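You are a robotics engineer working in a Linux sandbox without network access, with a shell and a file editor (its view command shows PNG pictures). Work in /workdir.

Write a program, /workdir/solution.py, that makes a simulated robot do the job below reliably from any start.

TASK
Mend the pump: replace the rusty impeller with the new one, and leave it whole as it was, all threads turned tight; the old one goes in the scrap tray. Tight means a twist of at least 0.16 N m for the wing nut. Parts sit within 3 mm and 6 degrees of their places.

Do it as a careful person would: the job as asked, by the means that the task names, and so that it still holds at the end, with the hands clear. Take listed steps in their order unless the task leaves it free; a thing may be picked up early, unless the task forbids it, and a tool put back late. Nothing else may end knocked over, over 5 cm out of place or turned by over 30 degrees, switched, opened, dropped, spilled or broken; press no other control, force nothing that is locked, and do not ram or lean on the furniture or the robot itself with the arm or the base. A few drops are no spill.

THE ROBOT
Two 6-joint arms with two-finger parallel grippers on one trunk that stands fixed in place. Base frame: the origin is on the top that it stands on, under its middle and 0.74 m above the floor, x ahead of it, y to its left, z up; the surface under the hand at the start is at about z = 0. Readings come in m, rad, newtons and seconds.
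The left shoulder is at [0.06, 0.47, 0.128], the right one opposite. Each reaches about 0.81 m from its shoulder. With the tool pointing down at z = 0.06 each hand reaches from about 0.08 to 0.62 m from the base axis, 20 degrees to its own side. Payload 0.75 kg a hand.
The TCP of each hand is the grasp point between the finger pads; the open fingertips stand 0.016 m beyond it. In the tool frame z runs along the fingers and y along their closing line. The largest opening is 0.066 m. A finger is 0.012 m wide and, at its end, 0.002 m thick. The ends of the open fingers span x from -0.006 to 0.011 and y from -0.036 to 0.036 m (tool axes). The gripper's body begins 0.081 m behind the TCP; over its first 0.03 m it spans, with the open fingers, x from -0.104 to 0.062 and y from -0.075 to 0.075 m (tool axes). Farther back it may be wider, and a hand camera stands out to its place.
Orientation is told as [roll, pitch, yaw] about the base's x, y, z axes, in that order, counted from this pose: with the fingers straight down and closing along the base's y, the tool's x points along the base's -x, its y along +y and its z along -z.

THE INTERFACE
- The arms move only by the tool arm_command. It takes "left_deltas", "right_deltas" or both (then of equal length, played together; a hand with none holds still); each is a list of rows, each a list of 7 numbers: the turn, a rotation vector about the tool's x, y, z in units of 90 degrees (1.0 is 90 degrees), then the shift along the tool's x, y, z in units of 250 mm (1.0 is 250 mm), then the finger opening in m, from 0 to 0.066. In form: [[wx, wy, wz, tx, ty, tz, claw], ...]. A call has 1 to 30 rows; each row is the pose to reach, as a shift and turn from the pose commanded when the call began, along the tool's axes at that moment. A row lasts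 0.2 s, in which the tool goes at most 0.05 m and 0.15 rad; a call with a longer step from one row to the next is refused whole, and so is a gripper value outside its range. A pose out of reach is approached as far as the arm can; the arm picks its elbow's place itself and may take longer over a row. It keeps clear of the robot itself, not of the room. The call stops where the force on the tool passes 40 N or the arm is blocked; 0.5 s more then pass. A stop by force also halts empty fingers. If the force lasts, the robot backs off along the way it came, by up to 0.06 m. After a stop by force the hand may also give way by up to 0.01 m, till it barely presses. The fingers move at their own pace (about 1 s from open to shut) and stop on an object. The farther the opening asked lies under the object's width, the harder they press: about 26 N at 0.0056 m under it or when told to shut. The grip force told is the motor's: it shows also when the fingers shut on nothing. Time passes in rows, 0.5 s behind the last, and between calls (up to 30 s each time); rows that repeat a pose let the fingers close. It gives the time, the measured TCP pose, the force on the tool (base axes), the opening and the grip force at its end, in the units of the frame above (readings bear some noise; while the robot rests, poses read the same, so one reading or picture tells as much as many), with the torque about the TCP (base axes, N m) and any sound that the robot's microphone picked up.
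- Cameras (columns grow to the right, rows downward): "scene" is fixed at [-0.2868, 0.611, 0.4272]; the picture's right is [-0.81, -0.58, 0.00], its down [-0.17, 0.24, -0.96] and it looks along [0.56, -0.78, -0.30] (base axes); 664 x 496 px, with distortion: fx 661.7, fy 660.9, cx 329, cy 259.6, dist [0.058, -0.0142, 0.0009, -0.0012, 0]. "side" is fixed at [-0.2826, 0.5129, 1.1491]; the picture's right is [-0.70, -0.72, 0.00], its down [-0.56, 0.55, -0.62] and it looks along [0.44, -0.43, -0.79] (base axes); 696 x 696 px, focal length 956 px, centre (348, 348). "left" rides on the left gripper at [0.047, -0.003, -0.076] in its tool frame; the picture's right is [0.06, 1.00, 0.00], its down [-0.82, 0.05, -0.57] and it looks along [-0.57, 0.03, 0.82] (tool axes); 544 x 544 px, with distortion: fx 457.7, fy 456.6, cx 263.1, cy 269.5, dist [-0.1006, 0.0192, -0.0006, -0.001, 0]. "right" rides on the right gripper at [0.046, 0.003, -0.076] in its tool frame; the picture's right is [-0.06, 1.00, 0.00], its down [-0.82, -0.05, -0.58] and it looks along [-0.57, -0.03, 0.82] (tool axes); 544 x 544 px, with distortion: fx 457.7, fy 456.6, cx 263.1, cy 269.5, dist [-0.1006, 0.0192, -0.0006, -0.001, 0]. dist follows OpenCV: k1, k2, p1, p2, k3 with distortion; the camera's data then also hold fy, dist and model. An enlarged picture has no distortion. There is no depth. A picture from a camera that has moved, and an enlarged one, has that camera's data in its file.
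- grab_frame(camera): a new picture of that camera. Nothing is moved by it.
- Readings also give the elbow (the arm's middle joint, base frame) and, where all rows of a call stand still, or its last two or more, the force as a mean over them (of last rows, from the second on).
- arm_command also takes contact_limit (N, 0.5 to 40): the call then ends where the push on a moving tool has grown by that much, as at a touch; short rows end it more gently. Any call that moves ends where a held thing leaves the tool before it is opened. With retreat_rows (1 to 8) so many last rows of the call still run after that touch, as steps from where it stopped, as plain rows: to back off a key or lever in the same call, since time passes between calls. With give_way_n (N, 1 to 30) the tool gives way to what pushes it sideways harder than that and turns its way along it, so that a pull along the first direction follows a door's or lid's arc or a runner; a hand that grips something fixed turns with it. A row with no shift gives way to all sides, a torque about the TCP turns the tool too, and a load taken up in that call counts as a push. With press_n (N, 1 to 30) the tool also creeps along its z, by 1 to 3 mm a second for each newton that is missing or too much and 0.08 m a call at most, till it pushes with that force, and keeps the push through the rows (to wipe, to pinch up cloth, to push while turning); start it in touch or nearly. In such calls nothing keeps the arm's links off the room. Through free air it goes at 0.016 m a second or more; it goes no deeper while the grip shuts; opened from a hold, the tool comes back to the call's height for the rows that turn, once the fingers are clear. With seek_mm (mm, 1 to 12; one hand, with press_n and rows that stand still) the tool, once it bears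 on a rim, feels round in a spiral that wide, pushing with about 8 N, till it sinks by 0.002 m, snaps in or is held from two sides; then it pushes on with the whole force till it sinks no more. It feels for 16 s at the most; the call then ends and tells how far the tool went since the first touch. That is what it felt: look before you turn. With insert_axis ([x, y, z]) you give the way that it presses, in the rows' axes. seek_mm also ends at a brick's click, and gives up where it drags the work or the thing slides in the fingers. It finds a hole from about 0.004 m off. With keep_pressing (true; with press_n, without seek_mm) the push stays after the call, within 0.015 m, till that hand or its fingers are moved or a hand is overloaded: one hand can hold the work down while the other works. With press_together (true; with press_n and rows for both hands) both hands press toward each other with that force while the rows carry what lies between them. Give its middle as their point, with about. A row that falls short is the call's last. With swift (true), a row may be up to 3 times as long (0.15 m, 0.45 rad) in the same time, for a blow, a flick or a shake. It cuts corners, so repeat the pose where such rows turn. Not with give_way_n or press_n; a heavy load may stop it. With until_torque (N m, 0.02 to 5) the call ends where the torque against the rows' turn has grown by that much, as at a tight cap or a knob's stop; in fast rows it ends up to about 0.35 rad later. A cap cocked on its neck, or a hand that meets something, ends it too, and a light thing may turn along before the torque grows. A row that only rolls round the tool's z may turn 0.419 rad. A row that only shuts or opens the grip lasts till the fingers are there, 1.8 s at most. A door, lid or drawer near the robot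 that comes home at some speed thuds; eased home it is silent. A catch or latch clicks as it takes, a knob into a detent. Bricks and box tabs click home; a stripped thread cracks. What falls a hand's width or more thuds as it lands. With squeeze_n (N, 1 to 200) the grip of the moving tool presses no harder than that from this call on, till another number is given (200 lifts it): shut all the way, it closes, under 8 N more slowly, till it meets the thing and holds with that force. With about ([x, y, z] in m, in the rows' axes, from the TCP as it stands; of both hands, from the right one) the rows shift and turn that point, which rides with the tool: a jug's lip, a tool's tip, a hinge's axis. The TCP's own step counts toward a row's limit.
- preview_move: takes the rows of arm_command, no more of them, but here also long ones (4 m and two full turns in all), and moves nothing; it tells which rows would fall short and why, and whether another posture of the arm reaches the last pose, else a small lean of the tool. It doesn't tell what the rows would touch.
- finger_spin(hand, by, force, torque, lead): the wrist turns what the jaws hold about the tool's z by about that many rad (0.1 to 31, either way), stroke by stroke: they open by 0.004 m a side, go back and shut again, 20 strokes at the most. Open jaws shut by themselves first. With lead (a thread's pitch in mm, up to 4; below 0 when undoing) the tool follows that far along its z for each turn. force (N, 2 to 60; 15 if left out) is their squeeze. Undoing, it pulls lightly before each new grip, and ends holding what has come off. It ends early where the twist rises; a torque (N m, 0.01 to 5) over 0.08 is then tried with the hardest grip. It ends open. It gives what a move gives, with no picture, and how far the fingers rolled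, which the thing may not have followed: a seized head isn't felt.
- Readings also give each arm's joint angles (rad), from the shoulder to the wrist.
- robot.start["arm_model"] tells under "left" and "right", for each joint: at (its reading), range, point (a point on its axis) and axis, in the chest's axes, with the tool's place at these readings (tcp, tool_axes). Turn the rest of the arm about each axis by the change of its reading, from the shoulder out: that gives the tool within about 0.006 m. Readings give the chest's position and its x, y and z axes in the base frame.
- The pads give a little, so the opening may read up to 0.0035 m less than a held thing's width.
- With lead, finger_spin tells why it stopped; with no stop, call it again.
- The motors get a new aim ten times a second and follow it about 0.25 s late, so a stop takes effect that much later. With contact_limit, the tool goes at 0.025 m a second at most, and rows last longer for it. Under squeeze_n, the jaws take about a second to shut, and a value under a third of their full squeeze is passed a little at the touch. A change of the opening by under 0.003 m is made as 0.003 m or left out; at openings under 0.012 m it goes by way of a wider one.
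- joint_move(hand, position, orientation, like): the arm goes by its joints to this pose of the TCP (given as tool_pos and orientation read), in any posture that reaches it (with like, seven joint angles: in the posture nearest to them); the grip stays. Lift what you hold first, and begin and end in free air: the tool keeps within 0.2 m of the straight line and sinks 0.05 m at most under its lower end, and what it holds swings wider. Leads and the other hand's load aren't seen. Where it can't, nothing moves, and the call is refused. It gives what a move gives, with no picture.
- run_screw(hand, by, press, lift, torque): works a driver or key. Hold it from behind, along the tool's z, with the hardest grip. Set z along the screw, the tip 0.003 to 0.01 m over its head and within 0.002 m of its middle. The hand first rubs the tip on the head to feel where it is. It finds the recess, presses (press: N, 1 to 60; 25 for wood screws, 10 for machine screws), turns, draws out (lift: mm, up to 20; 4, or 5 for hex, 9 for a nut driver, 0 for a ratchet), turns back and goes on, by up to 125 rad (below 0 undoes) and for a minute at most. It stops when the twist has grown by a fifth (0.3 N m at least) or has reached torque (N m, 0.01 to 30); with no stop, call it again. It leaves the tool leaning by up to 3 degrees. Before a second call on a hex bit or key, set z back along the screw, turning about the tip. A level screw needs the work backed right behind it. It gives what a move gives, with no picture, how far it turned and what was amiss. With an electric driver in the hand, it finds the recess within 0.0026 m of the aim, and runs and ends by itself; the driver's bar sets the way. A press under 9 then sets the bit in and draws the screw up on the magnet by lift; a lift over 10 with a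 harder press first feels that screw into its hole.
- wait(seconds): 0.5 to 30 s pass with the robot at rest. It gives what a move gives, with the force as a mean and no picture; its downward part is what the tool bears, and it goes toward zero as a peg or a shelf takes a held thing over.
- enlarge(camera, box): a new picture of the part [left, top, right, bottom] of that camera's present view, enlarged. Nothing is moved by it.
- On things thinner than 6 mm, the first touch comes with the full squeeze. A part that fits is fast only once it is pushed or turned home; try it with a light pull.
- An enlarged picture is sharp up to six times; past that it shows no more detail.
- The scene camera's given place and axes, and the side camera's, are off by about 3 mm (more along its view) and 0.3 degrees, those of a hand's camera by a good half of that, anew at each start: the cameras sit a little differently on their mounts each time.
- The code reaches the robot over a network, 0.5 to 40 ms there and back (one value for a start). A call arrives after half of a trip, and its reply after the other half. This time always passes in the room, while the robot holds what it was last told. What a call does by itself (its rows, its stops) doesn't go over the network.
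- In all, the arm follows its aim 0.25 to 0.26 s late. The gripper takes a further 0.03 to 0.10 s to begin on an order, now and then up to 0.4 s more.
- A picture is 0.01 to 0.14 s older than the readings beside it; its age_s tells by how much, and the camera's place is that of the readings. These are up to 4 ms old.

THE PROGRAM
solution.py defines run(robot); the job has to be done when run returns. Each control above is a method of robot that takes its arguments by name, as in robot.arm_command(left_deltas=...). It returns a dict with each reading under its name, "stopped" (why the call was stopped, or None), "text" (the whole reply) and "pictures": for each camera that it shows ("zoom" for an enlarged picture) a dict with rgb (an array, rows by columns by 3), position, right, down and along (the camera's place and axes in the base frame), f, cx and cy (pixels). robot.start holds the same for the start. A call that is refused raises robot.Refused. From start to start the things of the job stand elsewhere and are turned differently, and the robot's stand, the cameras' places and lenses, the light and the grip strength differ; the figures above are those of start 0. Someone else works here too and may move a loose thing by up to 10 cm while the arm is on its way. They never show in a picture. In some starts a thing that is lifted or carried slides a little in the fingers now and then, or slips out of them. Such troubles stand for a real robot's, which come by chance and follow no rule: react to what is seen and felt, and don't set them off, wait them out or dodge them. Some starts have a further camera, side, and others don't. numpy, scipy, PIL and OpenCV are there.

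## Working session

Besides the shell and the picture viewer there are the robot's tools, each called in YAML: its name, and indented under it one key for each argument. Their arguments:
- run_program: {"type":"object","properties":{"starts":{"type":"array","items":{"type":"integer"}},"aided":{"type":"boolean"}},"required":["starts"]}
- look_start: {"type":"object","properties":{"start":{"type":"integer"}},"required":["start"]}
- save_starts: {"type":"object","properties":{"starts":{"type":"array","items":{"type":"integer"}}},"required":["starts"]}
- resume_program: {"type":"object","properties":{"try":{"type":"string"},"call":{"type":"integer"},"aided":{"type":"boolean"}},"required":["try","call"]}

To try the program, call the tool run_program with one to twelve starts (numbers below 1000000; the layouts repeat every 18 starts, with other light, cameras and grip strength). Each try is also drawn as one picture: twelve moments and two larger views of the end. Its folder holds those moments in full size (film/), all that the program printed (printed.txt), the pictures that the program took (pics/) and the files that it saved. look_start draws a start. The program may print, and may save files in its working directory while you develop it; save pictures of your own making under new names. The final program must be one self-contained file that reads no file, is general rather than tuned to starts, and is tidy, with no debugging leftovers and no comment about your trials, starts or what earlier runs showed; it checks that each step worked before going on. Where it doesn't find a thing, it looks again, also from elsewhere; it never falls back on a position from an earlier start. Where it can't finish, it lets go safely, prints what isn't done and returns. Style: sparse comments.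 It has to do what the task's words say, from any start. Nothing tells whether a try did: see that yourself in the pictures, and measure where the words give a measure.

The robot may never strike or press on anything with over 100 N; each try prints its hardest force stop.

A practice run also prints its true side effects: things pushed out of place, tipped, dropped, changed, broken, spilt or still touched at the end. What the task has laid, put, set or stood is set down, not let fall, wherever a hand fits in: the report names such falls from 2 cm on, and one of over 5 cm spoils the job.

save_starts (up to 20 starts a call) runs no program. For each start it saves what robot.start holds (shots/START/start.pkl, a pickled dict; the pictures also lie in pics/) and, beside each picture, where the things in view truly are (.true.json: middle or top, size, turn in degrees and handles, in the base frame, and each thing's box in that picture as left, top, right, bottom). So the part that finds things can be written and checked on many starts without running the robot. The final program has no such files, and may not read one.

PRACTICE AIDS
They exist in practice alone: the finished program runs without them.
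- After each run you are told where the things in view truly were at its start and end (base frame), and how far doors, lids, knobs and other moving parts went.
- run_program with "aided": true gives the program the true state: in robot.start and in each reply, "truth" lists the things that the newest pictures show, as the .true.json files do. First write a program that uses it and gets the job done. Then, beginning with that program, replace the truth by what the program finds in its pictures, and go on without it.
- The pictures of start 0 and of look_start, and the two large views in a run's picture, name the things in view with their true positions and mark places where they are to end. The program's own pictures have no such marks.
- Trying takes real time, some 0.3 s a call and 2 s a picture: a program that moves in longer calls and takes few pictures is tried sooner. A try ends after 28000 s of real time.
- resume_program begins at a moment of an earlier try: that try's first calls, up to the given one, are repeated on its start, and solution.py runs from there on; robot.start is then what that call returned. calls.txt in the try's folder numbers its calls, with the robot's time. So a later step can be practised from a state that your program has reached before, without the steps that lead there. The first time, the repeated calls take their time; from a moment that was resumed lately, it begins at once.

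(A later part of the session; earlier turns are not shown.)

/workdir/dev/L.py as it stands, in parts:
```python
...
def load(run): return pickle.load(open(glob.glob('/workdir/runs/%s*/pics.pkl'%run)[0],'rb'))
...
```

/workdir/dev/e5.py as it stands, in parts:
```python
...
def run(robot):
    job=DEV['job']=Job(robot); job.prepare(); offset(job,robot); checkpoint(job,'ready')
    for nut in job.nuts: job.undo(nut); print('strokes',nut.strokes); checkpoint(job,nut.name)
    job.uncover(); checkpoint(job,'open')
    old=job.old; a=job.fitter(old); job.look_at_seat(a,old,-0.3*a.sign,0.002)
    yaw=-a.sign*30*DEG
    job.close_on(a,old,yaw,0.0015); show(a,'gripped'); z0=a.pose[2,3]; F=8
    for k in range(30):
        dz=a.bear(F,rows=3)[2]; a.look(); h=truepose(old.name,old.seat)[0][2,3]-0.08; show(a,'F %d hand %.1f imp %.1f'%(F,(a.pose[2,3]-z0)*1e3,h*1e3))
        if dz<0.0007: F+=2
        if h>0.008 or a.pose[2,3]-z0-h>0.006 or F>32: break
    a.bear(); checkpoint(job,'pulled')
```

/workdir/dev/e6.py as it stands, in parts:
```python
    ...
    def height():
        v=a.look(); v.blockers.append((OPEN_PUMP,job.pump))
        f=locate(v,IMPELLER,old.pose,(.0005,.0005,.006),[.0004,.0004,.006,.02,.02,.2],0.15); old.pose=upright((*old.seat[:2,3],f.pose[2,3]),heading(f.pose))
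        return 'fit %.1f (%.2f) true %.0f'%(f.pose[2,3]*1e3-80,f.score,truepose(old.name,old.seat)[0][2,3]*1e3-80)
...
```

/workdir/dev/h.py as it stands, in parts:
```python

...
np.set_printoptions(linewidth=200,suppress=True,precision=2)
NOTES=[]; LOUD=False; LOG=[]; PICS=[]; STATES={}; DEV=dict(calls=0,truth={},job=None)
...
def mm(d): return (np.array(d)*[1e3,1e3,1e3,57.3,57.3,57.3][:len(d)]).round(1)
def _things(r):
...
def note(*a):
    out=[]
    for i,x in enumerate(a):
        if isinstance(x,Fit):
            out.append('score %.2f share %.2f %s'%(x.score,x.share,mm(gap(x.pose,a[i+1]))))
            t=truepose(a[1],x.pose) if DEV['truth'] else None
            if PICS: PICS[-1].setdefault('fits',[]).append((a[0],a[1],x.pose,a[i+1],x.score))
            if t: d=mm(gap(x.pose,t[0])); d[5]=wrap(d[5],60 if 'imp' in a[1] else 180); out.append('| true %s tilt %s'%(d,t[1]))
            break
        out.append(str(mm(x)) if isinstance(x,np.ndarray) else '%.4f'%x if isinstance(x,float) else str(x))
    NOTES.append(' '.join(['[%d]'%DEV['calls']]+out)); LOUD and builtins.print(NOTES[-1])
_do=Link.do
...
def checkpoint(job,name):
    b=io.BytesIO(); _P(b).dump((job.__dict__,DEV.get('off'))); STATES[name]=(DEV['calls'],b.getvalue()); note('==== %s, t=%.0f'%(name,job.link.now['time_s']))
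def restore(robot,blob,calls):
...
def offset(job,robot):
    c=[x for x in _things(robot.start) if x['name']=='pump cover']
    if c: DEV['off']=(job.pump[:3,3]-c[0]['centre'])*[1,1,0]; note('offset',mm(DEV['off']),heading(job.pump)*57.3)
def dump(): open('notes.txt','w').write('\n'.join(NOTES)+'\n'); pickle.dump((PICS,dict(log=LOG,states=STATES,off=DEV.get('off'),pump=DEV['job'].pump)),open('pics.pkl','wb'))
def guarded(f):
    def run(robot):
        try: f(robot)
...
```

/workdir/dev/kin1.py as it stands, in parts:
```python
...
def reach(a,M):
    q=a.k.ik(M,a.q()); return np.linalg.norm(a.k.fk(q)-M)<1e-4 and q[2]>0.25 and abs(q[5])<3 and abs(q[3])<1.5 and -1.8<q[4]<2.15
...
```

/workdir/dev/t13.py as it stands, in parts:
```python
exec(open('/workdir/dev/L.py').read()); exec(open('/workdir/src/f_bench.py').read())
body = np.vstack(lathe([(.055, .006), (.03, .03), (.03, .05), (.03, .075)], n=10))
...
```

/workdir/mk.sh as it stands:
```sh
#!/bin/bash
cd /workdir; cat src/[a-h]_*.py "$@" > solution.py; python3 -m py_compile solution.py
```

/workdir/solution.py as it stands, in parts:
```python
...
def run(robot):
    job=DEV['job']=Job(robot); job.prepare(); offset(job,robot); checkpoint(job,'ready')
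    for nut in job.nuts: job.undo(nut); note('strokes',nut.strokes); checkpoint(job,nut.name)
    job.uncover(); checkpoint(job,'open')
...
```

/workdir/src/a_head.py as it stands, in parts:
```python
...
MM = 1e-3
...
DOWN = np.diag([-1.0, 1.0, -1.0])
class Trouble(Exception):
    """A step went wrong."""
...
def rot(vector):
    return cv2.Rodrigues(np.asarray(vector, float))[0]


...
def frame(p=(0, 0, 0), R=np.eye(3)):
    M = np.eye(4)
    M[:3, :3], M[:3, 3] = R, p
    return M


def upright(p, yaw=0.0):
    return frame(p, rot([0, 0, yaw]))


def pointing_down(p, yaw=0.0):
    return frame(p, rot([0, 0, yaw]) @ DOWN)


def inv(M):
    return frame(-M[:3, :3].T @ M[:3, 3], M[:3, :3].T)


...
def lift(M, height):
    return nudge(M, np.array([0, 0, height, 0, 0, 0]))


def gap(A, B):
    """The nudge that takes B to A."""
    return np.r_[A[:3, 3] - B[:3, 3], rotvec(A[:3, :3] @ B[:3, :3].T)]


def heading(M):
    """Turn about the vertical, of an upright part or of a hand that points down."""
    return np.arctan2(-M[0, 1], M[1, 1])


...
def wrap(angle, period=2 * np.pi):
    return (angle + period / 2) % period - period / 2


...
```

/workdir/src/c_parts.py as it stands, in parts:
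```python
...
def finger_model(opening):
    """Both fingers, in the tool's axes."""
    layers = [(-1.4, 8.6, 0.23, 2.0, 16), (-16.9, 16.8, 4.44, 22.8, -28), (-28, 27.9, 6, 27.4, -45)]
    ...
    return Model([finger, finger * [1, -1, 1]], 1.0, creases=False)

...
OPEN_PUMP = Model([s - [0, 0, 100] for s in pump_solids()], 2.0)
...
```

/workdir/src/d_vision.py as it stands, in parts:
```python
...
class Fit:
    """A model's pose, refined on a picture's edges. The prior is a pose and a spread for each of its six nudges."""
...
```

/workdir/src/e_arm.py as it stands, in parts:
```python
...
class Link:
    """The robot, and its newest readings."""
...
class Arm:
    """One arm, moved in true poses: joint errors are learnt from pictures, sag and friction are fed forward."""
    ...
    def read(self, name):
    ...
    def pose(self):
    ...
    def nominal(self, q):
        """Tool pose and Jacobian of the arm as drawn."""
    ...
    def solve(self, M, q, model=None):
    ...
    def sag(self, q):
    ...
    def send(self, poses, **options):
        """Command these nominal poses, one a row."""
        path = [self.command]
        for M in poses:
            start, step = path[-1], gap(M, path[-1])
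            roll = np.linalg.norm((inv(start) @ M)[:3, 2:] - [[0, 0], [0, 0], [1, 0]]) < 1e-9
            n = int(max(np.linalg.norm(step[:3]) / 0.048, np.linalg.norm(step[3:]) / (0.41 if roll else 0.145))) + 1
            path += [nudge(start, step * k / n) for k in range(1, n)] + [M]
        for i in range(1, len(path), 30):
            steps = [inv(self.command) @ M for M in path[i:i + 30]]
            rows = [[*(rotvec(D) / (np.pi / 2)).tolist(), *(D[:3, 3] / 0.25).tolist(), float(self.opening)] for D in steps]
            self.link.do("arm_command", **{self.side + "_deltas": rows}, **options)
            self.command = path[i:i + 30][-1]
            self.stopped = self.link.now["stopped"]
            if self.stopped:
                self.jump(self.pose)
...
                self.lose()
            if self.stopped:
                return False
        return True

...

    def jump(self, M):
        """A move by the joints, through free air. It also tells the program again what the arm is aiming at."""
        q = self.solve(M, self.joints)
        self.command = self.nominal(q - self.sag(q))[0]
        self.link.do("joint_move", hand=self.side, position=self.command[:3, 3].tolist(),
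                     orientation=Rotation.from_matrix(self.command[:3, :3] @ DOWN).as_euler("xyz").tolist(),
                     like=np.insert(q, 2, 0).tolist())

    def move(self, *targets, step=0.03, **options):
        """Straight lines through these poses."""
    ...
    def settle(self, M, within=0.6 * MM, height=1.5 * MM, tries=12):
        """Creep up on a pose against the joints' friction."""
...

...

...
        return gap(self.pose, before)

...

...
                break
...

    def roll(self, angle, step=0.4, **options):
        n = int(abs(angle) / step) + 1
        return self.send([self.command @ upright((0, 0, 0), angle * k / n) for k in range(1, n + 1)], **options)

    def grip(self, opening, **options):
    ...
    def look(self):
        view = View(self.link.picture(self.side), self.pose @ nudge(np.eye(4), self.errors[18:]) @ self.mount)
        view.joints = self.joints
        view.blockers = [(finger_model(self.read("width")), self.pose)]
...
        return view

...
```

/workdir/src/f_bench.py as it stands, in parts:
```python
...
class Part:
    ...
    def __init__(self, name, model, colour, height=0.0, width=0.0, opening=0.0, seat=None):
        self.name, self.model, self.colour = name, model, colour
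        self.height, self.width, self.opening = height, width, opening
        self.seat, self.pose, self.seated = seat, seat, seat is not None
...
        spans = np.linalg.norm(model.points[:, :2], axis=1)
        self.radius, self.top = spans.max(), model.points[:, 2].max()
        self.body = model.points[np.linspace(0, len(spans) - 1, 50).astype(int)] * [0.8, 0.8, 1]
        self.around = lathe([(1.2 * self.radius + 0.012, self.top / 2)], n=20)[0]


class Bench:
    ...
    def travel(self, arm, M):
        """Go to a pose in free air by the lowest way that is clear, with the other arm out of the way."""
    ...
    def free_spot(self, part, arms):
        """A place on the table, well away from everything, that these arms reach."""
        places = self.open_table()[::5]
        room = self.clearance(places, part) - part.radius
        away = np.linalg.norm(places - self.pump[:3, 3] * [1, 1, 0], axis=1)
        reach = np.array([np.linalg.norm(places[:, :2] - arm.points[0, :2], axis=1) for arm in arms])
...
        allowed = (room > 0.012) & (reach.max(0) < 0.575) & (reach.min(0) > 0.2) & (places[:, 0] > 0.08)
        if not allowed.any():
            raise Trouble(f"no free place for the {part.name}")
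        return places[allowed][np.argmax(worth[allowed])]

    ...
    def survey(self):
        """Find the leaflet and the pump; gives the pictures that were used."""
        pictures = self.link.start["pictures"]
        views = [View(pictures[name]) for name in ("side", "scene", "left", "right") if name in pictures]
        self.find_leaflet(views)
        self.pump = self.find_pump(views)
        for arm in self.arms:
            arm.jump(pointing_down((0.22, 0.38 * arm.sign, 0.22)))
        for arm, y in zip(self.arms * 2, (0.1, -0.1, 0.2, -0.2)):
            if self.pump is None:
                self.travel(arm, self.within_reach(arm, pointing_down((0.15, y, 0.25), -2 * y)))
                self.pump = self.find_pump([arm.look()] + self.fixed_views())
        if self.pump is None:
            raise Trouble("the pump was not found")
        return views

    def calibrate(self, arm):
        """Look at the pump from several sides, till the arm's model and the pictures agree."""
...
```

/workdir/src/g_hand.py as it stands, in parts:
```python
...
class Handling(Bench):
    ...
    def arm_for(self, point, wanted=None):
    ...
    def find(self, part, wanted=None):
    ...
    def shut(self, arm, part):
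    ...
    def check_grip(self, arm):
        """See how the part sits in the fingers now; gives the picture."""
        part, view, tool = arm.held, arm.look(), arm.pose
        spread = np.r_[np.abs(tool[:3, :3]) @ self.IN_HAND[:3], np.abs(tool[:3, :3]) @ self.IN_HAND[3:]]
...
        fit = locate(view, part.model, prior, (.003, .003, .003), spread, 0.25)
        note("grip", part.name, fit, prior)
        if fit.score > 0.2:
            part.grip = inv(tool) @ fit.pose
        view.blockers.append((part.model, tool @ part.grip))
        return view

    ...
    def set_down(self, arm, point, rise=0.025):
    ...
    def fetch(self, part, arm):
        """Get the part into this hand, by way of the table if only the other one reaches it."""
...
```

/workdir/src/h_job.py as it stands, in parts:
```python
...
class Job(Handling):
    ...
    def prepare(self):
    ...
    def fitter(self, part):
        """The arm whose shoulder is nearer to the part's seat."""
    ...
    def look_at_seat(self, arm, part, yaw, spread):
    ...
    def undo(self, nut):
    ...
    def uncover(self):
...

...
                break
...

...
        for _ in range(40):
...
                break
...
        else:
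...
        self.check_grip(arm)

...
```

```bash
cd /workdir && python3 - <<'EOF'
s=open('src/e_arm.py').read()
a=s.index('    def bearing('); b=s.index('    def roll(')
s=s[:a]+'''    def level(self, M):
        """The pose M, at the hand's present height."""
        return lift(M, self.pose[2, 3] - M[2, 3])

    def exert(self, M, force, twist=0.0, rows=2):
        """For a moment, stand at M with this force and this twist about the vertical; gives how the hand moved."""
        before, q = self.pose, self.solve(M, self.joints)
        give = self.nominal(q)[1].T @ [*force, 0, 0, twist] / self.STIFFNESS
        self.send([self.nominal(q - self.sag(q) + give)[0]] * rows)
        return gap(self.pose, before)

    def bear(self, force=0.0, twist=0.0, over=None, rows=2):
        """Pull up, push down or twist, where the hand stands or in line with the pose over."""
        return self.exert(self.pose if over is None else self.level(over), (0, 0, force), twist, rows)

    def sink(self, over, most=0.04):
        """Go down in line with this pose till the hand rests on something; gives its height."""
        for _ in range(int(most / 0.004) + 1):
            before = self.pose[2, 3]
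            self.move(lift(self.level(over), -0.004))
            if before - self.pose[2, 3] < 0.7 * MM:
                break
        return self.pose[2, 3]

'''+s[b:]
s=s.replace('''            if self.stopped:
                self.jump(self.pose)
                return False
''','''            if self.stopped:
                self.jump(self.pose)
            if self.held and self.opening == 0 and self.read("width") < 2 * MM:
                self.lose()
            if self.stopped:
                return False
''')
s=s.replace('''    def jump(self, M):''','''    def lose(self):
        part, self.held = self.held, None
        part.arm = None
        if not part.seated:
            part.pose, part.fallen = upright((self.pose @ part.grip)[:3, 3] * [1, 1, 0]), True
        raise Trouble(f"the {part.name} slipped out of the fingers")

    def jump(self, M):''')
s=s.replace('''        view.blockers = [(finger_model(self.read("width")), self.pose)]
''','''        view.blockers = [(finger_model(self.read("width")), self.pose)]
        if self.held:
            view.blockers.append((self.held.model, self.pose @ self.held.grip))
''')
open('src/e_arm.py','w').write(s)

s=open('src/f_bench.py').read()
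s=s.replace("self.arm, self.grip = None, None","self.arm, self.grip, self.fallen = None, None, False")
s=s.replace("worth = np.minimum(room, 0.09) - 0.2 * away - 0.5 * np.maximum(reach.max(0) - 0.48, 0) - 0.1 * np.maximum(places[:, 0] - 0.25, 0)",
"worth = np.minimum(room - max(0.085 - part.radius, 0.035), 0) - 0.2 * away - 0.3 * np.maximum(reach.max(0) - 0.48, 0)")
open('src/f_bench.py','w').write(s)

s=open('src/g_hand.py').read()
s=s.replace('''        prior = tool @ part.grip
''','''        prior = view.blockers.pop()[1]
''')
open('src/g_hand.py','w').write(s)

s=open('src/h_job.py').read()
s=s.replace('''        for arm in self.arms:
            self.calibrate(arm)
''','''        for arm in self.arms:
            self.calibrate(arm)
        for part in (self.new, self.tray):
            self.find(part)
''')
s=s.rstrip()+'''

    def work_loose(self, arm, over):
        """Rock the impeller from side to side under a light pull, which walks it up a tight shaft. True once it is off."""
        start = arm.pose[2, 3]
        for side in (1, -1) * 12:
            arm.exert(arm.level(over) @ frame(R=rot([0.065 * side, 0, 0])), 9 * side * over[:3, 1] + [0, 0, 7.5])
            if arm.pose[2, 3] - start > 5.5 * MM:
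                break
        note("rocked", arm.pose[2, 3] - start, gap(arm.pose, over))
        return arm.bear(12, over=over, rows=3)[2] > 4 * MM

    def extract(self):
        old = self.old
        arm = self.arm_for(old.seat[:3, 3] + [0, 0, 0.015], self.arm_for(self.tray.pose[:3, 3]))
        away = old.seat[:2, 3] - arm.points[0, :2]
        over = pointing_down(old.seat[:3, 3] + [0, 0, old.height], np.arctan2(away[1], away[0]) + arm.sign * np.pi / 2)
        fit = self.look_at_seat(arm, old, -0.3 * arm.sign, 0.002)
        self.travel(arm, lift(over, 0.035))
        arm.grip(0.026)
        arm.settle(lift(over, 0.035), 1 * MM, 3 * MM, tries=4)
        arm.move(lift(over, old.pose[2, 3] - old.seat[2, 3] + 0.002), step=0.008)
        for _ in range(40):
            old.pose = lift(old.seat, arm.sink(over) - over[2, 3] + 2.5 * MM)
            note("rusty at", old.pose[2, 3])
            arm.bear(over=over)
            self.shut(arm, old)
            if self.work_loose(arm, over):
                break
            arm.bear(over=over)
            old.arm = arm.held = None
            arm.grip(0.026)
        else:
            raise Trouble("the rusty impeller does not come off")
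        arm.move(lift(over, 0.035), step=0.006)
        old.seated = False
        old.grip[2, 3] += 2 * MM
        self.check_grip(arm)

    def scrap(self):
        old, tray = self.old, self.tray
        arm = self.arm_for(tray.pose[:3, 3])
        self.fetch(old, arm)
        self.find(tray, arm)
        self.set_down(arm, tray.pose[:3, 3] * [1, 1, 0] + [0, 0, 0.004], 0.035)

    def offer(self, arm, part, pump, height, seat):
        """Hold the part this high over its seat, lined up by eye. Gives the hand's pose with the part seated."""
        self.travel(arm, lift(seat @ inv(part.grip), height))
        for _ in range(3):
            view = self.check_grip(arm)
            fit = Fit(view, pump, self.pump, self.pump, [.001] * 3 + [.004] * 3)
            note("pump", "pump", fit, self.pump)
            goal = (fit.pose if fit.score > 0.25 else self.pump) @ inv(self.pump) @ seat @ inv(part.grip)
            miss = gap(lift(goal, height), arm.pose)
            arm.settle(lift(goal, height), 0.4 * MM)
            if np.abs(miss * [1, 1, 0.5, .03, .03, .03]).max() < 1.5 * MM:
                break
        return goal

    def like_seat(self, arm, part, yaw):
        """Of the seat's like turns, the one that brings the hand nearest to this heading."""
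        turn = yaw - heading(part.seat @ inv(part.grip))
        return part.seat @ upright((0, 0, 0), turn - wrap(turn, part.model.period))
'''
open('src/h_job.py','w').write(s)
EOF
cat > dev/e8.py <<'EOF'
@guarded
def run(robot):
    job=DEV['job']=Job(robot); job.prepare(); offset(job,robot); checkpoint(job,'ready')
    for nut in job.nuts: job.undo(nut); print('strokes',nut.strokes); checkpoint(job,nut.name)
    job.uncover(); checkpoint(job,'open')
    job.extract(); checkpoint(job,'out')
    job.scrap(); checkpoint(job,'scrapped')
    a=job.fitter(job.new); job.fetch(job.new,a); checkpoint(job,'new')
    job.offer(a,job.new,OPEN_PUMP,0.019,job.like_seat(a,job.new,-0.3*a.sign)); checkpoint(job,'offered')
EOF
sed -i "s/    print('\[%d\]'%DEV\['calls'\],\*out)/    NOTES.append(' '.join(['[%d]'%DEV['calls']]+out)); LOUD and print(NOTES[-1])/; s/^LOG=\[\];/NOTES=[]; LOUD=False; LOG=[];/" dev/h.py
python3 - <<'EOF'
s=open('/workdir/dev/h.py').read()
s=s.replace("import pickle,time,base64,zlib","import pickle,time,base64,zlib,builtins")
s=s.replace("def mm(d):","def print(*a):\n    NOTES.append(' '.join(map(str,a))); builtins.print(*a)\ndef mm(d):",1)
s=s.replace("LOUD and print(NOTES[-1])","LOUD and builtins.print(NOTES[-1])")
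s=s.replace("def dump(): ","def dump(): open('notes.txt','w').write('\\n'.join(NOTES)+'\\n'); ")
s=s.replace("STATES[name]=(DEV['calls'],b.getvalue()); print('[%d] ==== %s, t=%.0f'%(DEV['calls'],name,job.link.now['time_s']))","STATES[name]=(DEV['calls'],b.getvalue()); note('==== %s, t=%.0f'%(name,job.link.now['time_s']))")
s=s.replace("print('offset'","note('offset'")
open('/workdir/dev/h.py','w').write(s)
s=open('/workdir/dev/e8.py').read().replace("print('strokes'","note('strokes'")
open('/workdir/dev/e8.py','w').write(s)
EOF
./mk.sh dev/h.py dev/e8.py; python3 -c "import solution"
```

```text
(no output)
```

run_program:
  starts: [0,2,4,9,14,17]
  aided: true

```text
start 0: the program ran to its end; ended at 425 s after 322 calls; force stops 0; side effects: none; picture: runs/029_start0/film.png
truly, at the start (base frame, m): new impeller middle [0.186, -0.137, 0.014], turned 3.0 degrees; pump cover middle [0.31, -0.003, 0.109], turned -90.0 degrees; wing nut middle [0.31, 0.055, 0.113], turned -90.0 degrees; wing nut middle [0.31, -0.061, 0.113], turned -90.0 degrees; rusty impeller middle [0.31, -0.003, 0.094], turned -90.0 degrees; scrap top [0.271, 0.153, 0.004], turned 179.0 degrees; scrap tray middle [0.271, 0.153, 0.014], turned 179.0 degrees; pump leaflet middle [0.614, -0.097, 0.133], turned -93.0 degrees
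truly, at the end (base frame, m): new impeller middle [0.186, -0.137, 0.014], turned 3.0 degrees; pump cover middle [0.285, -0.224, 0.017], turned -90.0 degrees; wing nut middle [0.158, 0.038, 0.011], turned 123.0 degrees; wing nut middle [0.388, -0.145, 0.011], turned -97.0 degrees; rusty impeller middle [0.31, -0.003, 0.097], turned -90.0 degrees; scrap top [0.271, 0.153, 0.004], turned 179.0 degrees; scrap tray middle [0.271, 0.153, 0.014], turned 179.0 degrees; pump leaflet middle [0.614, -0.097, 0.133], turned -93.0 degrees
[321] STOP stopped in row 2 (left hand): the held thing left the tool; the commanded pose is now the measured one
Traceback (most recent call last):
  File "solution.py", line 1216, in run
    try: f(robot)
         ~^^^^^^^
  File "solution.py", line 1226, in run
    job.extract(); checkpoint(job,'out')
    ~~~~~~~~~~~^^
  File "solution.py", line 1109, in extract
    if self.work_loose(arm, over):
       ~~~~~~~~~~~~~~~^^^^^^^^^^^
  File "solution.py", line 1088, in work_loose
    arm.exert(arm.level(over) @ frame(R=rot([0.065 * side, 0, 0])), 9 * side * over[:3, 1] + [0, 0, 7.5])
    ~~~~~~~~~^^^^^^^^^^^^^^^^^^^^^^^^^^^^^^^^^^^^^^^^^^^^^^^^^^^^^^^^^^^^^^^^^^^^^^^^^^^^^^^^^^^^^^^^^^^^
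  File "solution.py", line 585, in exert
    self.send([self.nominal(q - self.sag(q) + give)[0]] * rows)
    ~~~~~~~~~^^^^^^^^^^^^^^^^^^^^^^^^^^^^^^^^^^^^^^^^^^^^^^^^^^
  File "solution.py", line 528, in send
    self.lose()
    ~~~~~~~~~^^
  File "solution.py", line 538, in lose
    raise Trouble(f"the {part.name} slipped out of the fingers")
<run_path>.Trouble: the rusty impeller slipped out of the fingers

start 2: the program ran to its end; ended at 470 s after 373 calls; force stops 1, the hardest at 60 N; side effects: cp worn is still touched; picture: runs/029_start2/film.png
truly, at the start (base frame, m): new impeller middle [0.282, -0.158, 0.014], turned 107.0 degrees; pump cover middle [0.26, -0.053, 0.109], turned -90.0 degrees; wing nut middle [0.26, 0.005, 0.113], turned -90.0 degrees; wing nut middle [0.26, -0.111, 0.113], turned -90.0 degrees; rusty impeller middle [0.26, -0.053, 0.094], turned -90.0 degrees; scrap top [0.171, 0.138, 0.004], turned -105.0 degrees; scrap tray middle [0.171, 0.138, 0.014], turned -105.0 degrees; pump leaflet middle [0.477, -0.063, 0.133], turned -101.0 degrees
truly, at the end (base frame, m): new impeller middle [0.282, -0.158, 0.014], turned 107.0 degrees; pump cover middle [0.148, -0.216, 0.017], turned -105.0 degrees; wing nut middle [0.326, 0.087, 0.011], turned 139.0 degrees; wing nut middle [0.113, -0.096, 0.011], turned -142.0 degrees; rusty impeller middle [0.26, -0.053, 0.1], turned -89.0 degrees; scrap top [0.171, 0.138, 0.004], turned -105.0 degrees; pump leaflet middle [0.477, -0.063, 0.133], turned -101.0 degrees; scrap tray middle [0.171, 0.138, 0.014], turned -105.0 degrees
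[372] STOP stopped in row 4 (left hand): the force on the tool passed its limit at 60 N (the readings are from after the stop); the commanded pose is now the measured one
Traceback (most recent call last):
  File "solution.py", line 1216, in run
    try: f(robot)
         ~^^^^^^^
  File "solution.py", line 1227, in run
    job.scrap(); checkpoint(job,'scrapped')
    ~~~~~~~~~^^
  File "solution.py", line 1125, in scrap
    self.find(tray, arm)
    ~~~~~~~~~^^^^^^^^^^^
  File "solution.py", line 915, in find
    arm, _ = self.inspect(part, place, wanted)
             ~~~~~~~~~~~~^^^^^^^^^^^^^^^^^^^^^
  File "solution.py", line 877, in inspect
    view = self.watch(arm, point, 0.05 + 1.2 * part.radius, yaw)
  File "solution.py", line 771, in watch
    self.travel(arm, self.within_reach(arm, pointing_down(point * [1, 1, 0] - back + [0, 0, height], yaw)))
    ~~~~~~~~~~~^^^^^^^^^^^^^^^^^^^^^^^^^^^^^^^^^^^^^^^^^^^^^^^^^^^^^^^^^^^^^^^^^^^^^^^^^^^^^^^^^^^^^^^^^^^^
  File "solution.py", line 761, in travel
    raise Trouble(f"the {arm.side} arm was stopped on its way")
<run_path>.Trouble: the left arm was stopped on its way

start 4: the program ran to its end; ended at 543 s after 424 calls; force stops 0; side effects: cp impeller is still touched; picture: runs/029_start4/film.png
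truly, at the start (base frame, m): new impeller middle [0.199, -0.182, 0.014], turned -134.0 degrees; pump cover middle [0.31, -0.053, 0.109], turned -90.0 degrees; wing nut middle [0.31, 0.005, 0.113], turned -90.0 degrees; wing nut middle [0.31, -0.111, 0.113], turned -90.0 degrees; rusty impeller middle [0.31, -0.053, 0.094], turned -90.0 degrees; scrap top [0.384, 0.069, 0.004], turned -2.0 degrees; scrap tray middle [0.384, 0.069, 0.014], turned -2.0 degrees; pump leaflet middle [0.591, 0.037, 0.133], turned -94.0 degrees
truly, at the end (base frame, m): new impeller middle [0.299, -0.055, 0.114], turned -99.0 degrees; pump cover middle [0.265, -0.295, 0.017], turned -89.0 degrees; wing nut middle [0.164, 0.011, 0.011], turned 124.0 degrees; wing nut middle [0.363, -0.204, 0.011], turned -153.0 degrees; rusty impeller middle [0.386, 0.069, 0.018], turned 58.0 degrees; scrap top [0.384, 0.069, 0.004], turned -2.0 degrees; scrap tray middle [0.384, 0.069, 0.014], turned -2.0 degrees; pump leaflet middle [0.591, 0.037, 0.133], turned -94.0 degrees; tool battery middle [0.33, 0.74, 0.168], turned -90.0 degrees

start 9: the program ran to its end; ended at 477 s after 362 calls; force stops 0; side effects: cp impeller is still touched; picture: runs/029_start9/film.png
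truly, at the start (base frame, m): new impeller middle [0.17, 0.108, 0.014], turned -170.0 degrees; pump cover middle [0.26, 0.047, 0.109], turned -90.0 degrees; wing nut middle [0.26, 0.105, 0.113], turned -90.0 degrees; wing nut middle [0.26, -0.011, 0.113], turned -90.0 degrees; scrap top [0.232, 0.259, 0.004], turned -109.0 degrees; scrap tray middle [0.232, 0.259, 0.014], turned -109.0 degrees; pump leaflet middle [0.509, 0.116, 0.133], turned -81.0 degrees
truly, at the end (base frame, m): new impeller middle [0.26, 0.047, 0.114], turned -31.0 degrees; pump cover middle [0.318, 0.419, 0.017], turned -76.0 degrees; wing nut middle [0.128, 0.001, 0.011], turned 36.0 degrees; wing nut middle [0.292, -0.11, 0.011], turned -82.0 degrees; rusty impeller middle [0.234, 0.257, 0.018], turned -130.0 degrees; scrap top [0.232, 0.259, 0.004], turned -109.0 degrees; scrap tray middle [0.232, 0.259, 0.014], turned -109.0 degrees; pump leaflet middle [0.509, 0.116, 0.133], turned -81.0 degrees

start 14: the program ran to its end; ended at 458 s after 348 calls; force stops 0; side effects: cp impeller is still touched; picture: runs/029_start14/film.png
truly, at the start (base frame, m): new impeller middle [0.171, -0.005, 0.014], turned 34.0 degrees; pump cover middle [0.26, -0.053, 0.109], turned -90.0 degrees; wing nut middle [0.26, 0.005, 0.113], turned -90.0 degrees; wing nut middle [0.26, -0.111, 0.113], turned -90.0 degrees; scrap top [0.242, 0.119, 0.004], turned -101.0 degrees; scrap tray middle [0.242, 0.119, 0.014], turned -101.0 degrees; pump leaflet middle [0.537, 0.045, 0.133], turned -89.0 degrees
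truly, at the end (base frame, m): new impeller middle [0.26, -0.052, 0.114], turned -30.0 degrees; pump cover middle [0.217, -0.227, 0.017], turned -90.0 degrees; wing nut middle [0.089, 0.159, 0.011], turned 63.0 degrees; wing nut middle [0.115, -0.106, 0.011], turned 48.0 degrees; rusty impeller middle [0.242, 0.116, 0.018], turned -159.0 degrees; scrap top [0.242, 0.119, 0.004], turned -101.0 degrees; scrap tray middle [0.242, 0.119, 0.014], turned -101.0 degrees; pump leaflet middle [0.537, 0.045, 0.133], turned -89.0 degrees

start 17: the program ran to its end; ended at 526 s after 417 calls; force stops 0; side effects: cp impeller is still touched; picture: runs/029_start17/film.png
truly, at the start (base frame, m): new impeller middle [0.202, -0.237, 0.014], turned -44.0 degrees; pump cover middle [0.16, 0.047, 0.109], turned -90.0 degrees; wing nut middle [0.16, 0.105, 0.113], turned -90.0 degrees; wing nut middle [0.16, -0.011, 0.113], turned -90.0 degrees; rusty impeller middle [0.16, 0.047, 0.094], turned -90.0 degrees; scrap top [0.164, 0.281, 0.004], turned -76.0 degrees; pump leaflet middle [0.383, 0.071, 0.133], turned -90.0 degrees; scrap tray middle [0.164, 0.281, 0.014], turned -76.0 degrees
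truly, at the end (base frame, m): new impeller middle [0.16, 0.047, 0.114], turned -30.0 degrees; pump cover middle [0.298, 0.399, 0.017], turned -90.0 degrees; wing nut middle [0.084, 0.162, 0.011], turned 96.0 degrees; wing nut middle [0.111, -0.105, 0.011], turned -127.0 degrees; rusty impeller middle [0.164, 0.279, 0.018], turned -118.0 degrees; scrap top [0.164, 0.281, 0.004], turned -76.0 degrees; pump leaflet middle [0.383, 0.071, 0.133], turned -90.0 degrees; scrap tray middle [0.164, 0.281, 0.014], turned -76.0 degrees
```

```bash
cd /workdir && for s in 0 2 4; do echo "== $s"; sed -n '/==== open/,$p' runs/029_start$s/notes.txt | grep -v '^ ' | cut -c1-170; done
```

```text
== 0
[280] ==== open, t=380
[284] seat rusty impeller score 0.26 share 0.97 [0.5 0.1 0.  0.1 0.2 0.4] | true [0.5 0.1 0.  0.1 0.2 0.1] tilt 0
[294] rusty at 0.0814
[296] shut rusty impeller 0.0174
[309] rocked 0.0056 [-0.6  1.   7.1 -2.7 -1.2  0.2]
[313] rusty at 0.0926
[315] shut rusty impeller 0.0170
[321] STOP stopped in row 2 (left hand): the held thing left the tool; the commanded pose is now the measured one
Traceback (most recent call last):
<run_path>.Trouble: the rusty impeller slipped out of the fingers

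== 2
[295] ==== open, t=392
[299] seat rusty impeller score 0.28 share 0.97 [0.5 0.1 0.4 0.1 0.  0.4] | true [0.5 0.1 0.4 0.1 0.  0.3] tilt 0
[306] rusty at 0.0802
[308] shut rusty impeller 0.0172
[320] rocked 0.0058 [ 0.5 -1.2 10.7  2.7  1.  -0. ]
[326] rusty at 0.0814
[328] shut rusty impeller 0.0172
[344] rocked 0.0058 [-0.  -1.2  9.6  2.5  0.9 -0.1]
[351] rusty at 0.0837
[353] shut rusty impeller 0.0172
[368] rocked 0.0058 [ 0.7  1.9 10.5 -2.8 -1.2  0. ]
[371] grip rusty impeller score 0.33 share 0.81 [ 0.7 -0.5 -5.6 -2.5 -1.1  1.8] | true [ 0.4  0.5  0.6 -0.7 -0.5  1.7] tilt 1
[371] ==== out, t=468
[372] STOP stopped in row 4 (left hand): the force on the tool passed its limit at 60 N (the readings are from after the stop); the commanded pose is now the measured one
Traceback (most recent call last):
<run_path>.Trouble: the left arm was stopped on its way

== 4
[287] ==== open, t=400
[290] seat rusty impeller score 0.31 share 0.93 [ 0.2 -0.1 -0.5  0.1  0.   0.3] | true [ 0.2 -0.1 -0.5  0.1  0.   0.2] tilt 0
[297] rusty at 0.0801
[299] shut rusty impeller 0.0172
[308] rocked 0.0055 [-0.   1.6  3.7 -2.6  1.6  0.2]
[313] rusty at 0.0851
[315] shut rusty impeller 0.0174
[324] rocked 0.0060 [-0.4  1.6  9.  -2.2  1.4  0.2]
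[329] rusty at 0.0902
[331] shut rusty impeller 0.0172
[336] rocked 0.0205 [ 5.7 11.2 28.1  1.1 -0.6  0.3]
[339] grip rusty impeller score 0.29 share 0.76 [ 0.3 -0.2  0.7  0.8  0.  -0. ] | true [ 0.8 -0.1 -0.1  0.7  0.  -0.4] tilt 0
[339] ==== out, t=451
[341] grip rusty impeller score 0.30 share 0.75 [-0.   0.1 -0.1  0.1  0.1 -0. ] | true [-0.5  1.3  0.1  0.1  0.2  0.2] tilt 1
[343] set down rusty impeller [ 0.5  2.  -0.2 -0.2  0.2  0. ]
[350] inspect rusty impeller score 0.33 share 1.00 [ -1.1  -1.2  -0.8   0.    0.  -29.7] | true [ 0.2  0.4 -0.8 -0.   0.1 -0.8] tilt 0
[361] shut rusty impeller 0.0169
[363] grip rusty impeller score 0.28 share 0.77 [ 0.   0.1  0.4 -0.4  0.8 -0.8] | true [ 0.1  0.5 -1.1 -0.2  0.8 -1.6] tilt 0
[365] inspect scrap tray score 0.55 share 0.58 [-0.4  0.1  0.   0.  -0.  -2.3] | true [ 0.3  0.   0.6  0.  -0.  -0.3] tilt 0
[367] grip rusty impeller score 0.27 share 0.77 [-0.1 -0.   0.2  0.8  0.1  2.9] | true [-0.3 -0.1  1.3  0.8 -0.   1.7] tilt 1
[369] set down rusty impeller [ 1.5 -0.6  0.7 -0.1 -0.2  0.2]
[372] ==== scrapped, t=496
[376] inspect new impeller score 0.43 share 1.00 [ 0.5 -0.5 -0.8  0.  -0.  16. ] | true [-0.3  0.2 -0.5  0.  -0.   0. ] tilt 0
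[382] shut new impeller 0.0171
[384] grip new impeller score 0.40 share 0.75 [-0.3  0.3  0.7  0.8 -0.4  0.3] | true [-0.2  0.3 -0.3  0.3 -0.6  0.3] tilt 0
[384] ==== new, t=512
[386] grip new impeller score 0.12 share 0.73 [ 1.5  3.   3.1  1.4 -0.  -1.1] | true [10.2  4.2  3.1  0.9  0.4  5.5] tilt 42
[386] pump pump score 0.40 share 0.47 [ 0.3 -0.3 -0.1  0.   0.  -0. ]
[399] grip new impeller score 0.11 share 0.76 [-2.6 -2.4  3.   0.2  1.4 -5.4] | true [ 6.9 -0.7  1.8  1.4  1.2  3.5] tilt 54
[399] pump pump score 0.37 share 0.41 [ 0.4 -0.2 -0.4  0.1 -0.  -0. ]
[412] grip new impeller score 0.11 share 0.76 [-2.4 -2.1  3.1  1.6  0.1 -8.8] | true [ 7.4  0.5  2.5  1.7 -0.7  0.1] tilt 54
[412] pump pump score 0.38 share 0.42 [ 0.6 -0.2 -0.2  0.1 -0.  -0.1]
[424] ==== offered, t=543
```

```bash
cd /workdir && cat > dev/lg.py <<'EOF'
import pickle,numpy as np,sys,glob
np.set_printoptions(linewidth=200,suppress=True,precision=1)
L,k=pickle.load(open(glob.glob('/workdir/runs/%s*/pics.pkl'%sys.argv[1])[0],'rb')); a,b=map(int,sys.argv[2:4])
std=('stopped','text','time_s','chest position','chest axes','n','k','control','pose','stops so far')
for e in k['log']:
    if a<=e['n']<=b:
        for s in ('left','right'):
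            if s+'_deltas' in e['k']:
                r=np.array(e['k'][s+'_deltas'][-1]); P=e['pose'][s]
                extra={x:y for x,y in e.items() if x not in std and not x.startswith(('left_','right_','left joints allow','right joints allow'))}
                print(e['n'],s[0],len(e['k'][s+'_deltas']),'d',r[3:6]*250,r[:3]*90,'at',P[:3,3]*1e3,'yaw %.1f'%np.degrees(np.arctan2(-P[0,1],P[1,1])),'F',e[s+'_contact_force'],'Tz',e[s+'_torque'][2],'w %.1f'%(e[s+'_width']*1e3),str(extra)[:200] if extra else '')
        if e['control']!='arm_command': print(e['n'],e['control'])
EOF
python3 dev/lg.py 029_start0 284 316; echo; python3 dev/lg.py 029_start2 296 310
```

```text
285 l 10 d [-24.9  -0.8   7.3] [  0.1  -0.2 -44.7] at [308.2  -8.5 147.2] yaw 27.1 F [1.0, -1.6, 0.6] Tz -0.03 w 65.7 
286 l 1 d [0. 0. 0.] [0. 0. 0.] at [307.5  -7.9 147.2] yaw 27.1 F [-3.3, 6.5, -3.0] Tz -0.06 w 25.7 
287 l 1 d [-3.2 -1.8  3.6] [-0.1 -0.2 -0.6] at [309.7  -7.7 147.6] yaw 27.5 F [-5.4, 10.3, -2.9] Tz -0.07 w 25.7 
288 l 1 d [ 2.6  2.8 -2. ] [-0.1  0.1  0.6] at [309.3  -8.1 147.6] yaw 27.6 F [2.0, -4.3, 2.4] Tz 0.09 w 25.7 
289 l 1 d [2.6 0.7 2.8] [-0.2 -0.1  0.2] at [309.3  -7.9 143.7] yaw 27.5 F [3.1, -7.2, 2.4] Tz 0.07 w 25.7 
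290 l 5 d [-3.3  1.1 36.7] [-0.5  0.1 -0.4] at [309.7  -8.3 114.3] yaw 27.6 F [1.2, -2.3, 2.6] Tz 0.02 w 25.7 
291 l 1 d [-0.   0.5  0.7] [-0.1 -0.  -0. ] at [309.1  -7.4 111.2] yaw 27.5 F [1.9, -4.3, 2.5] Tz 0.04 w 25.7 
292 l 1 d [-0.1 -0.4  3.2] [ 0.1  0.  -0. ] at [309.5  -7.9 110. ] yaw 27.5 F [1.1, -2.6, 2.2] Tz 0.01 w 25.7 
293 l 1 d [-0.   0.   1.2] [ 0. -0. -0.] at [309.7  -8.3 108.3] yaw 27.5 F [2.2, -3.1, 2.2] Tz 0.02 w 25.7 
294 l 1 d [-0.1  0.1  1.7] [ 0. -0. -0.] at [309.7  -8.4 107.9] yaw 27.5 F [1.3, -3.9, 5.5] Tz 0.07 w 26.0 
295 l 2 d [  0.4  -1.8 -11.9] [0.9 0.  0. ] at [308.3  -7.  109. ] yaw 27.5 F [-2.2, 5.6, -2.0] Tz 0.01 w 25.7 
296 l 1 d [0. 0. 0.] [0. 0. 0.] at [308.9  -7.6 110.5] yaw 27.5 F [-4.7, 7.3, -0.3] Tz 0.0 w 17.4 
297 l 2 d [  0.9   7.8 -12.2] [ 2.2  0.3 -0. ] at [308.5  -6.9 110.7] yaw 27.6 F [10.3, -19.8, -0.6] Tz -0.03 w 17.4 
298 l 2 d [  1.  -22.2  -4.9] [-1.   0.1  0.1] at [309.7  -8.4 111.1] yaw 27.6 F [-15.2, 28.5, -9.4] Tz -0.01 w 17.4 
299 l 2 d [-0.9 22.1  4.7] [ 1.  -0.1 -0.1] at [308.6  -7.1 111.8] yaw 27.6 F [11.0, -22.1, -0.3] Tz -0.01 w 17.4 
300 l 2 d [  1.  -22.2  -5.3] [-1.   0.1  0.1] at [309.6  -8.1 112. ] yaw 27.6 F [-13.5, 25.4, -10.3] Tz 0.03 w 17.4 
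301 l 2 d [-0.9 22.   4.7] [ 1.  -0.  -0.1] at [308.4  -6.9 112.8] yaw 27.6 F [12.0, -21.1, -4.4] Tz -0.03 w 17.4 
302 l 2 d [  1.  -22.1  -5.3] [-1.   0.   0.1] at [309.5  -8.3 113.2] yaw 27.6 F [-14.6, 28.0, -15.7] Tz -0.06 w 17.4 
303 l 2 d [-0.9 22.   4.5] [ 1.1 -0.  -0.1] at [308.5  -6.9 113.5] yaw 27.6 F [10.2, -18.8, -3.4] Tz 0.0 w 17.4 
304 l 2 d [  0.9 -22.1  -4.8] [-1.1  0.   0.1] at [309.7  -8.6 113.8] yaw 27.7 F [-14.2, 27.8, -14.1] Tz -0.07 w 17.4 
305 l 2 d [-0.9 22.   4.6] [ 1.1 -0.  -0.1] at [308.4  -6.9 114.2] yaw 27.7 F [11.4, -20.6, -3.6] Tz 0.02 w 17.4 
306 l 2 d [  0.9 -22.1  -4.9] [-1.1  0.   0.1] at [309.7  -8.5 114.8] yaw 27.7 F [-15.7, 30.0, -14.0] Tz -0.03 w 17.4 
307 l 2 d [-0.8 21.9  4.2] [ 1.1 -0.  -0.1] at [308.6  -7.1 115.1] yaw 27.7 F [11.5, -19.1, -3.9] Tz -0.01 w 17.4 
308 l 2 d [  0.9 -22.   -4.7] [-1.1  0.   0.1] at [309.7  -8.4 115.8] yaw 27.6 F [-15.4, 29.0, -14.3] Tz 0.02 w 17.4 
309 l 2 d [-0.8 21.9  4.1] [ 1.1 -0.  -0.1] at [308.5  -6.7 116.1] yaw 27.7 F [10.9, -20.8, -4.6] Tz 0.02 w 17.4 
310 l 3 d [  1.4 -13.4 -10.8] [0.5 0.2 0.1] at [308.8  -7.2 119.1] yaw 27.6 F [-6.2, 12.5, -19.0] Tz 0.06 w 17.4 
311 l 2 d [-2.3  5.8 17.6] [-2.8 -0.5 -0. ] at [308.7  -7.3 119.1] yaw 27.5 F [-1.7, 3.8, -5.8] Tz -0.01 w 17.4 
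312 l 1 d [0. 0. 0.] [0. 0. 0.] at [309.3  -6.7 119.2] yaw 27.5 F [-0.5, 2.4, -1.7] Tz 0.03 w 26.4 
313 l 1 d [-0.4  1.8 12.1] [-0.9 -0.  -0.1] at [309.8  -7.4 119.1] yaw 27.5 F [0.4, -0.6, 2.1] Tz -0.03 w 26.4 
314 l 2 d [  0.4  -1.6 -12.1] [0.9 0.  0.1] at [308.6  -6.1 120.2] yaw 27.5 F [-4.0, 6.2, -2.1] Tz 0.07 w 26.4 
315 l 1 d [0. 0. 0.] [0. 0. 0.] at [309.1  -6.8 122.1] yaw 27.6 F [-5.0, 9.1, 0.2] Tz 0.02 w 17.0 
316 l 2 d [  1.    7.9 -13.1] [ 2.3  0.3 -0. ] at [308.8  -6.1 122.6] yaw 27.5 F [10.2, -20.2, 0.3] Tz 0.01 w 17.4 

296 l 1 d [0. 0. 0.] [0. 0. 0.] at [222.4 378.2 201.6] yaw -0.0 F [2.4, -0.7, 0.7] Tz -0.07 w 65.5 
297 r 10 d [ -50.1 -179.5 -117.2] [1.5 0.7 0.6] at [ 218.5 -381.   200.1] yaw 0.1 F [-1.2, -0.3, -2.7] Tz -0.05 w 49.9 
298 l 18 d [ -21.4 -421.4   38.4] [ 1.8 -0.2 17.1] at [238.6 -39.9 157.9] yaw -17.1 F [-4.6, 11.6, -3.3] Tz 0.02 w 65.5 
300 l 8 d [-24.4   0.7   7.7] [  0.   -0.1 -38.5] at [260.4 -47.1 150.4] yaw 21.0 F [-3.8, 11.0, -3.4] Tz -0.05 w 65.5 
301 l 1 d [0. 0. 0.] [0. 0. 0.] at [260.5 -48.5 150.4] yaw 21.1 F [-0.7, 0.4, 0.6] Tz -0.01 w 25.7 
302 l 1 d [-2.5 -0.5  4. ] [-0.3  0.1 -0.2] at [260.9 -48.9 146.7] yaw 21.1 F [0.8, -4.3, 1.5] Tz -0.04 w 25.7 
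303 l 1 d [-0.7  0.4  1.9] [-0.4  0.  -0.1] at [262.  -48.7 144.6] yaw 21.2 F [0.3, -5.5, 2.0] Tz -0.02 w 25.7 
304 l 5 d [ 3.4  0.4 23. ] [ 1.1 -0.1  0.3] at [262.1 -48.6 111.9] yaw 21.3 F [3.5, -10.7, 1.1] Tz -0.06 w 25.7 
305 l 1 d [ 0.1  0.7 15.4] [-1.3  0.   0. ] at [262.3 -48.3 106.7] yaw 21.2 F [4.0, -8.7, 6.9] Tz -0.04 w 25.7 
306 l 1 d [ 2.8 -0.   5.2] [0.  0.  0.3] at [262.3 -48.3 106.7] yaw 21.3 F [3.0, -7.0, 9.4] Tz -0.06 w 25.7 
307 l 2 d [ -2.9  -1.  -12.4] [ 0.9 -0.  -0.3] at [261.3 -46.6 113.4] yaw 21.3 F [-3.1, 12.0, -3.6] Tz -0.04 w 25.7 
308 l 1 d [0. 0. 0.] [0. 0. 0.] at [261.7 -47.9 113.8] yaw 21.3 F [-1.1, 6.2, -0.7] Tz -0.01 w 17.2 
309 l 2 d [  1.    8.  -17.7] [2.3 0.1 0.1] at [261.5 -47.  114.2] yaw 21.2 F [11.4, -27.8, -3.0] Tz -0.01 w 17.2 
310 l 2 d [ -2.8 -19.3  -4. ] [-1.3 -0.3 -0.3] at [262.2 -48.9 114.9] yaw 21.3 F [-9.4, 26.4, -14.2] Tz -0.1 w 17.2 
```

```bash
cd /workdir && cat > dev/sag.py <<'EOF'
exec(open('/workdir/dev/L.py').read())
import types
def series(run,start):
    st=pickle.load(open(f'/workdir/shots/{start}/start.pkl','rb')); link=Link(types.SimpleNamespace(start=st))
    arms={s:Arm(link,s) for s in('left','right')}; L,k=load(f'{run}_start{start}'); out={s:[] for s in arms}
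    for e in k['log']:
        link.now=e; kk=e['k']
        if e['control']=='joint_move': arms[kk['hand']].command=frame(kk['position'],Rotation.from_euler('xyz',kk['orientation']).as_matrix()@DOWN)
        for s,a in arms.items():
            if s+'_deltas' in kk and not e['stopped']:
                r=np.array(kk[s+'_deltas'][-1]); a.command=a.command@frame(r[3:6]*.25,rot(r[:3]*np.pi/2))
                q=a.joints; qc=a.solve(a.command,q,a.nominal); J=a.nominal(q)[1]; tau=-J.T@np.r_[a.read('contact_force'),a.read('torque')]
                out[s].append(np.r_[e['n'],qc-q,tau,J[2],a.sag(q),q,a.read('tool_pos')])
    return {s:np.array(v) for s,v in out.items()},arms
if __name__=='__main__':
  for start in (0,2,4,9,14,17):
    D,arms=series('029',start)
    for s,d in D.items():
        dq,tau,J2,sag=d[:,1:7],d[:,7:13],d[:,13:19],d[:,19:25]; txt=''
        for j in range(6):
            A=np.c_[tau[:,j],np.ones(len(d)),J2[:,j]] if j in(1,2) else np.c_[tau[:,j],np.ones(len(d))]
            c=np.linalg.lstsq(A,dq[:,j],rcond=None)[0]; res=dq[:,j]-A@c
            txt+=' | K%.0f b%.1f'%(1/c[0],c[1]*1e3)+(' s%.0f'%(c[2]*1e3) if j in(1,2) else '')+' e%.1f'%(res.std()*1e3)
        print(start,s[0],txt)
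EOF
python3 dev/sag.py
```

```text
0 l  | K561 b-0.1 e2.2 | K439 b10.1 s61 e9.8 | K253 b2.6 s45 e5.3 | K375 b0.6 e2.0 | K306 b0.4 e4.4 | K13 b-0.3 e4.6
0 r  | K510 b0.1 e2.2 | K307 b4.2 s48 e5.7 | K354 b-7.0 s6 e4.7 | K342 b-0.1 e2.0 | K761 b-0.2 e3.3 | K11 b0.9 e4.8
2 l  | K267 b0.6 e2.7 | K478 b17.3 s82 e24.6 | K181 b381.9 s1314 e39.4 | K152 b0.5 e2.0 | K201 b-0.9 e25.1 | K17 b0.0 e4.6
2 r  | K307 b-0.1 e2.6 | K310 b4.2 s48 e5.1 | K246 b-1.4 s27 e3.8 | K231 b0.6 e2.2 | K544 b-1.4 e3.3 | K13 b-0.4 e5.2
4 l  | K282 b-0.0 e2.9 | K320 b-1.5 s36 e6.7 | K355 b-9.1 s5 e5.4 | K160 b0.8 e2.2 | K1841 b0.8 e3.9 | K14 b0.2 e4.4
4 r  | K99 b-0.8 e3.2 | K429 b17.0 s78 e9.0 | K250 b0.4 s31 e5.1 | K72 b-0.0 e2.8 | K277 b-3.1 e5.8 | K19 b0.2 e4.4
9 l  | K352 b-0.5 e2.5 | K322 b3.5 s48 e8.3 | K232 b-0.8 s33 e4.1 | K175 b1.0 e2.1 | K275 b0.2 e4.8 | K16 b-0.7 e4.3
9 r  | K328 b0.2 e2.1 | K276 b4.2 s45 e6.3 | K321 b10.6 s73 e4.2 | K1008 b-0.0 e1.6 | K702 b0.4 e2.8 | K12 b0.8 e4.9
14 l  | K273 b0.6 e2.5 | K457 b9.8 s61 e10.1 | K228 b10.7 s69 e6.8 | K201 b0.2 e2.1 | K577 b-0.9 e5.7 | K15 b1.1 e4.6
14 r  | K133 b-0.4 e3.0 | K263 b0.6 s38 e5.0 | K258 b5.9 s57 e3.5 | K1111 b0.3 e2.0 | K354 b-0.2 e3.4 | K14 b-0.3 e4.3
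17 l  | K238 b0.4 e2.7 | K371 b2.8 s44 e10.0 | K233 b3.7 s45 e4.7 | K83 b-0.2 e2.5 | K262 b-1.3 e4.7 | K17 b0.5 e4.2
17 r  | K226 b0.8 e2.5 | K298 b6.2 s54 e6.7 | K275 b14.2 s79 e4.3 | K251 b0.6 e2.2 | K1003 b-0.3 e3.7 | K13 b0.7 e4.7
```

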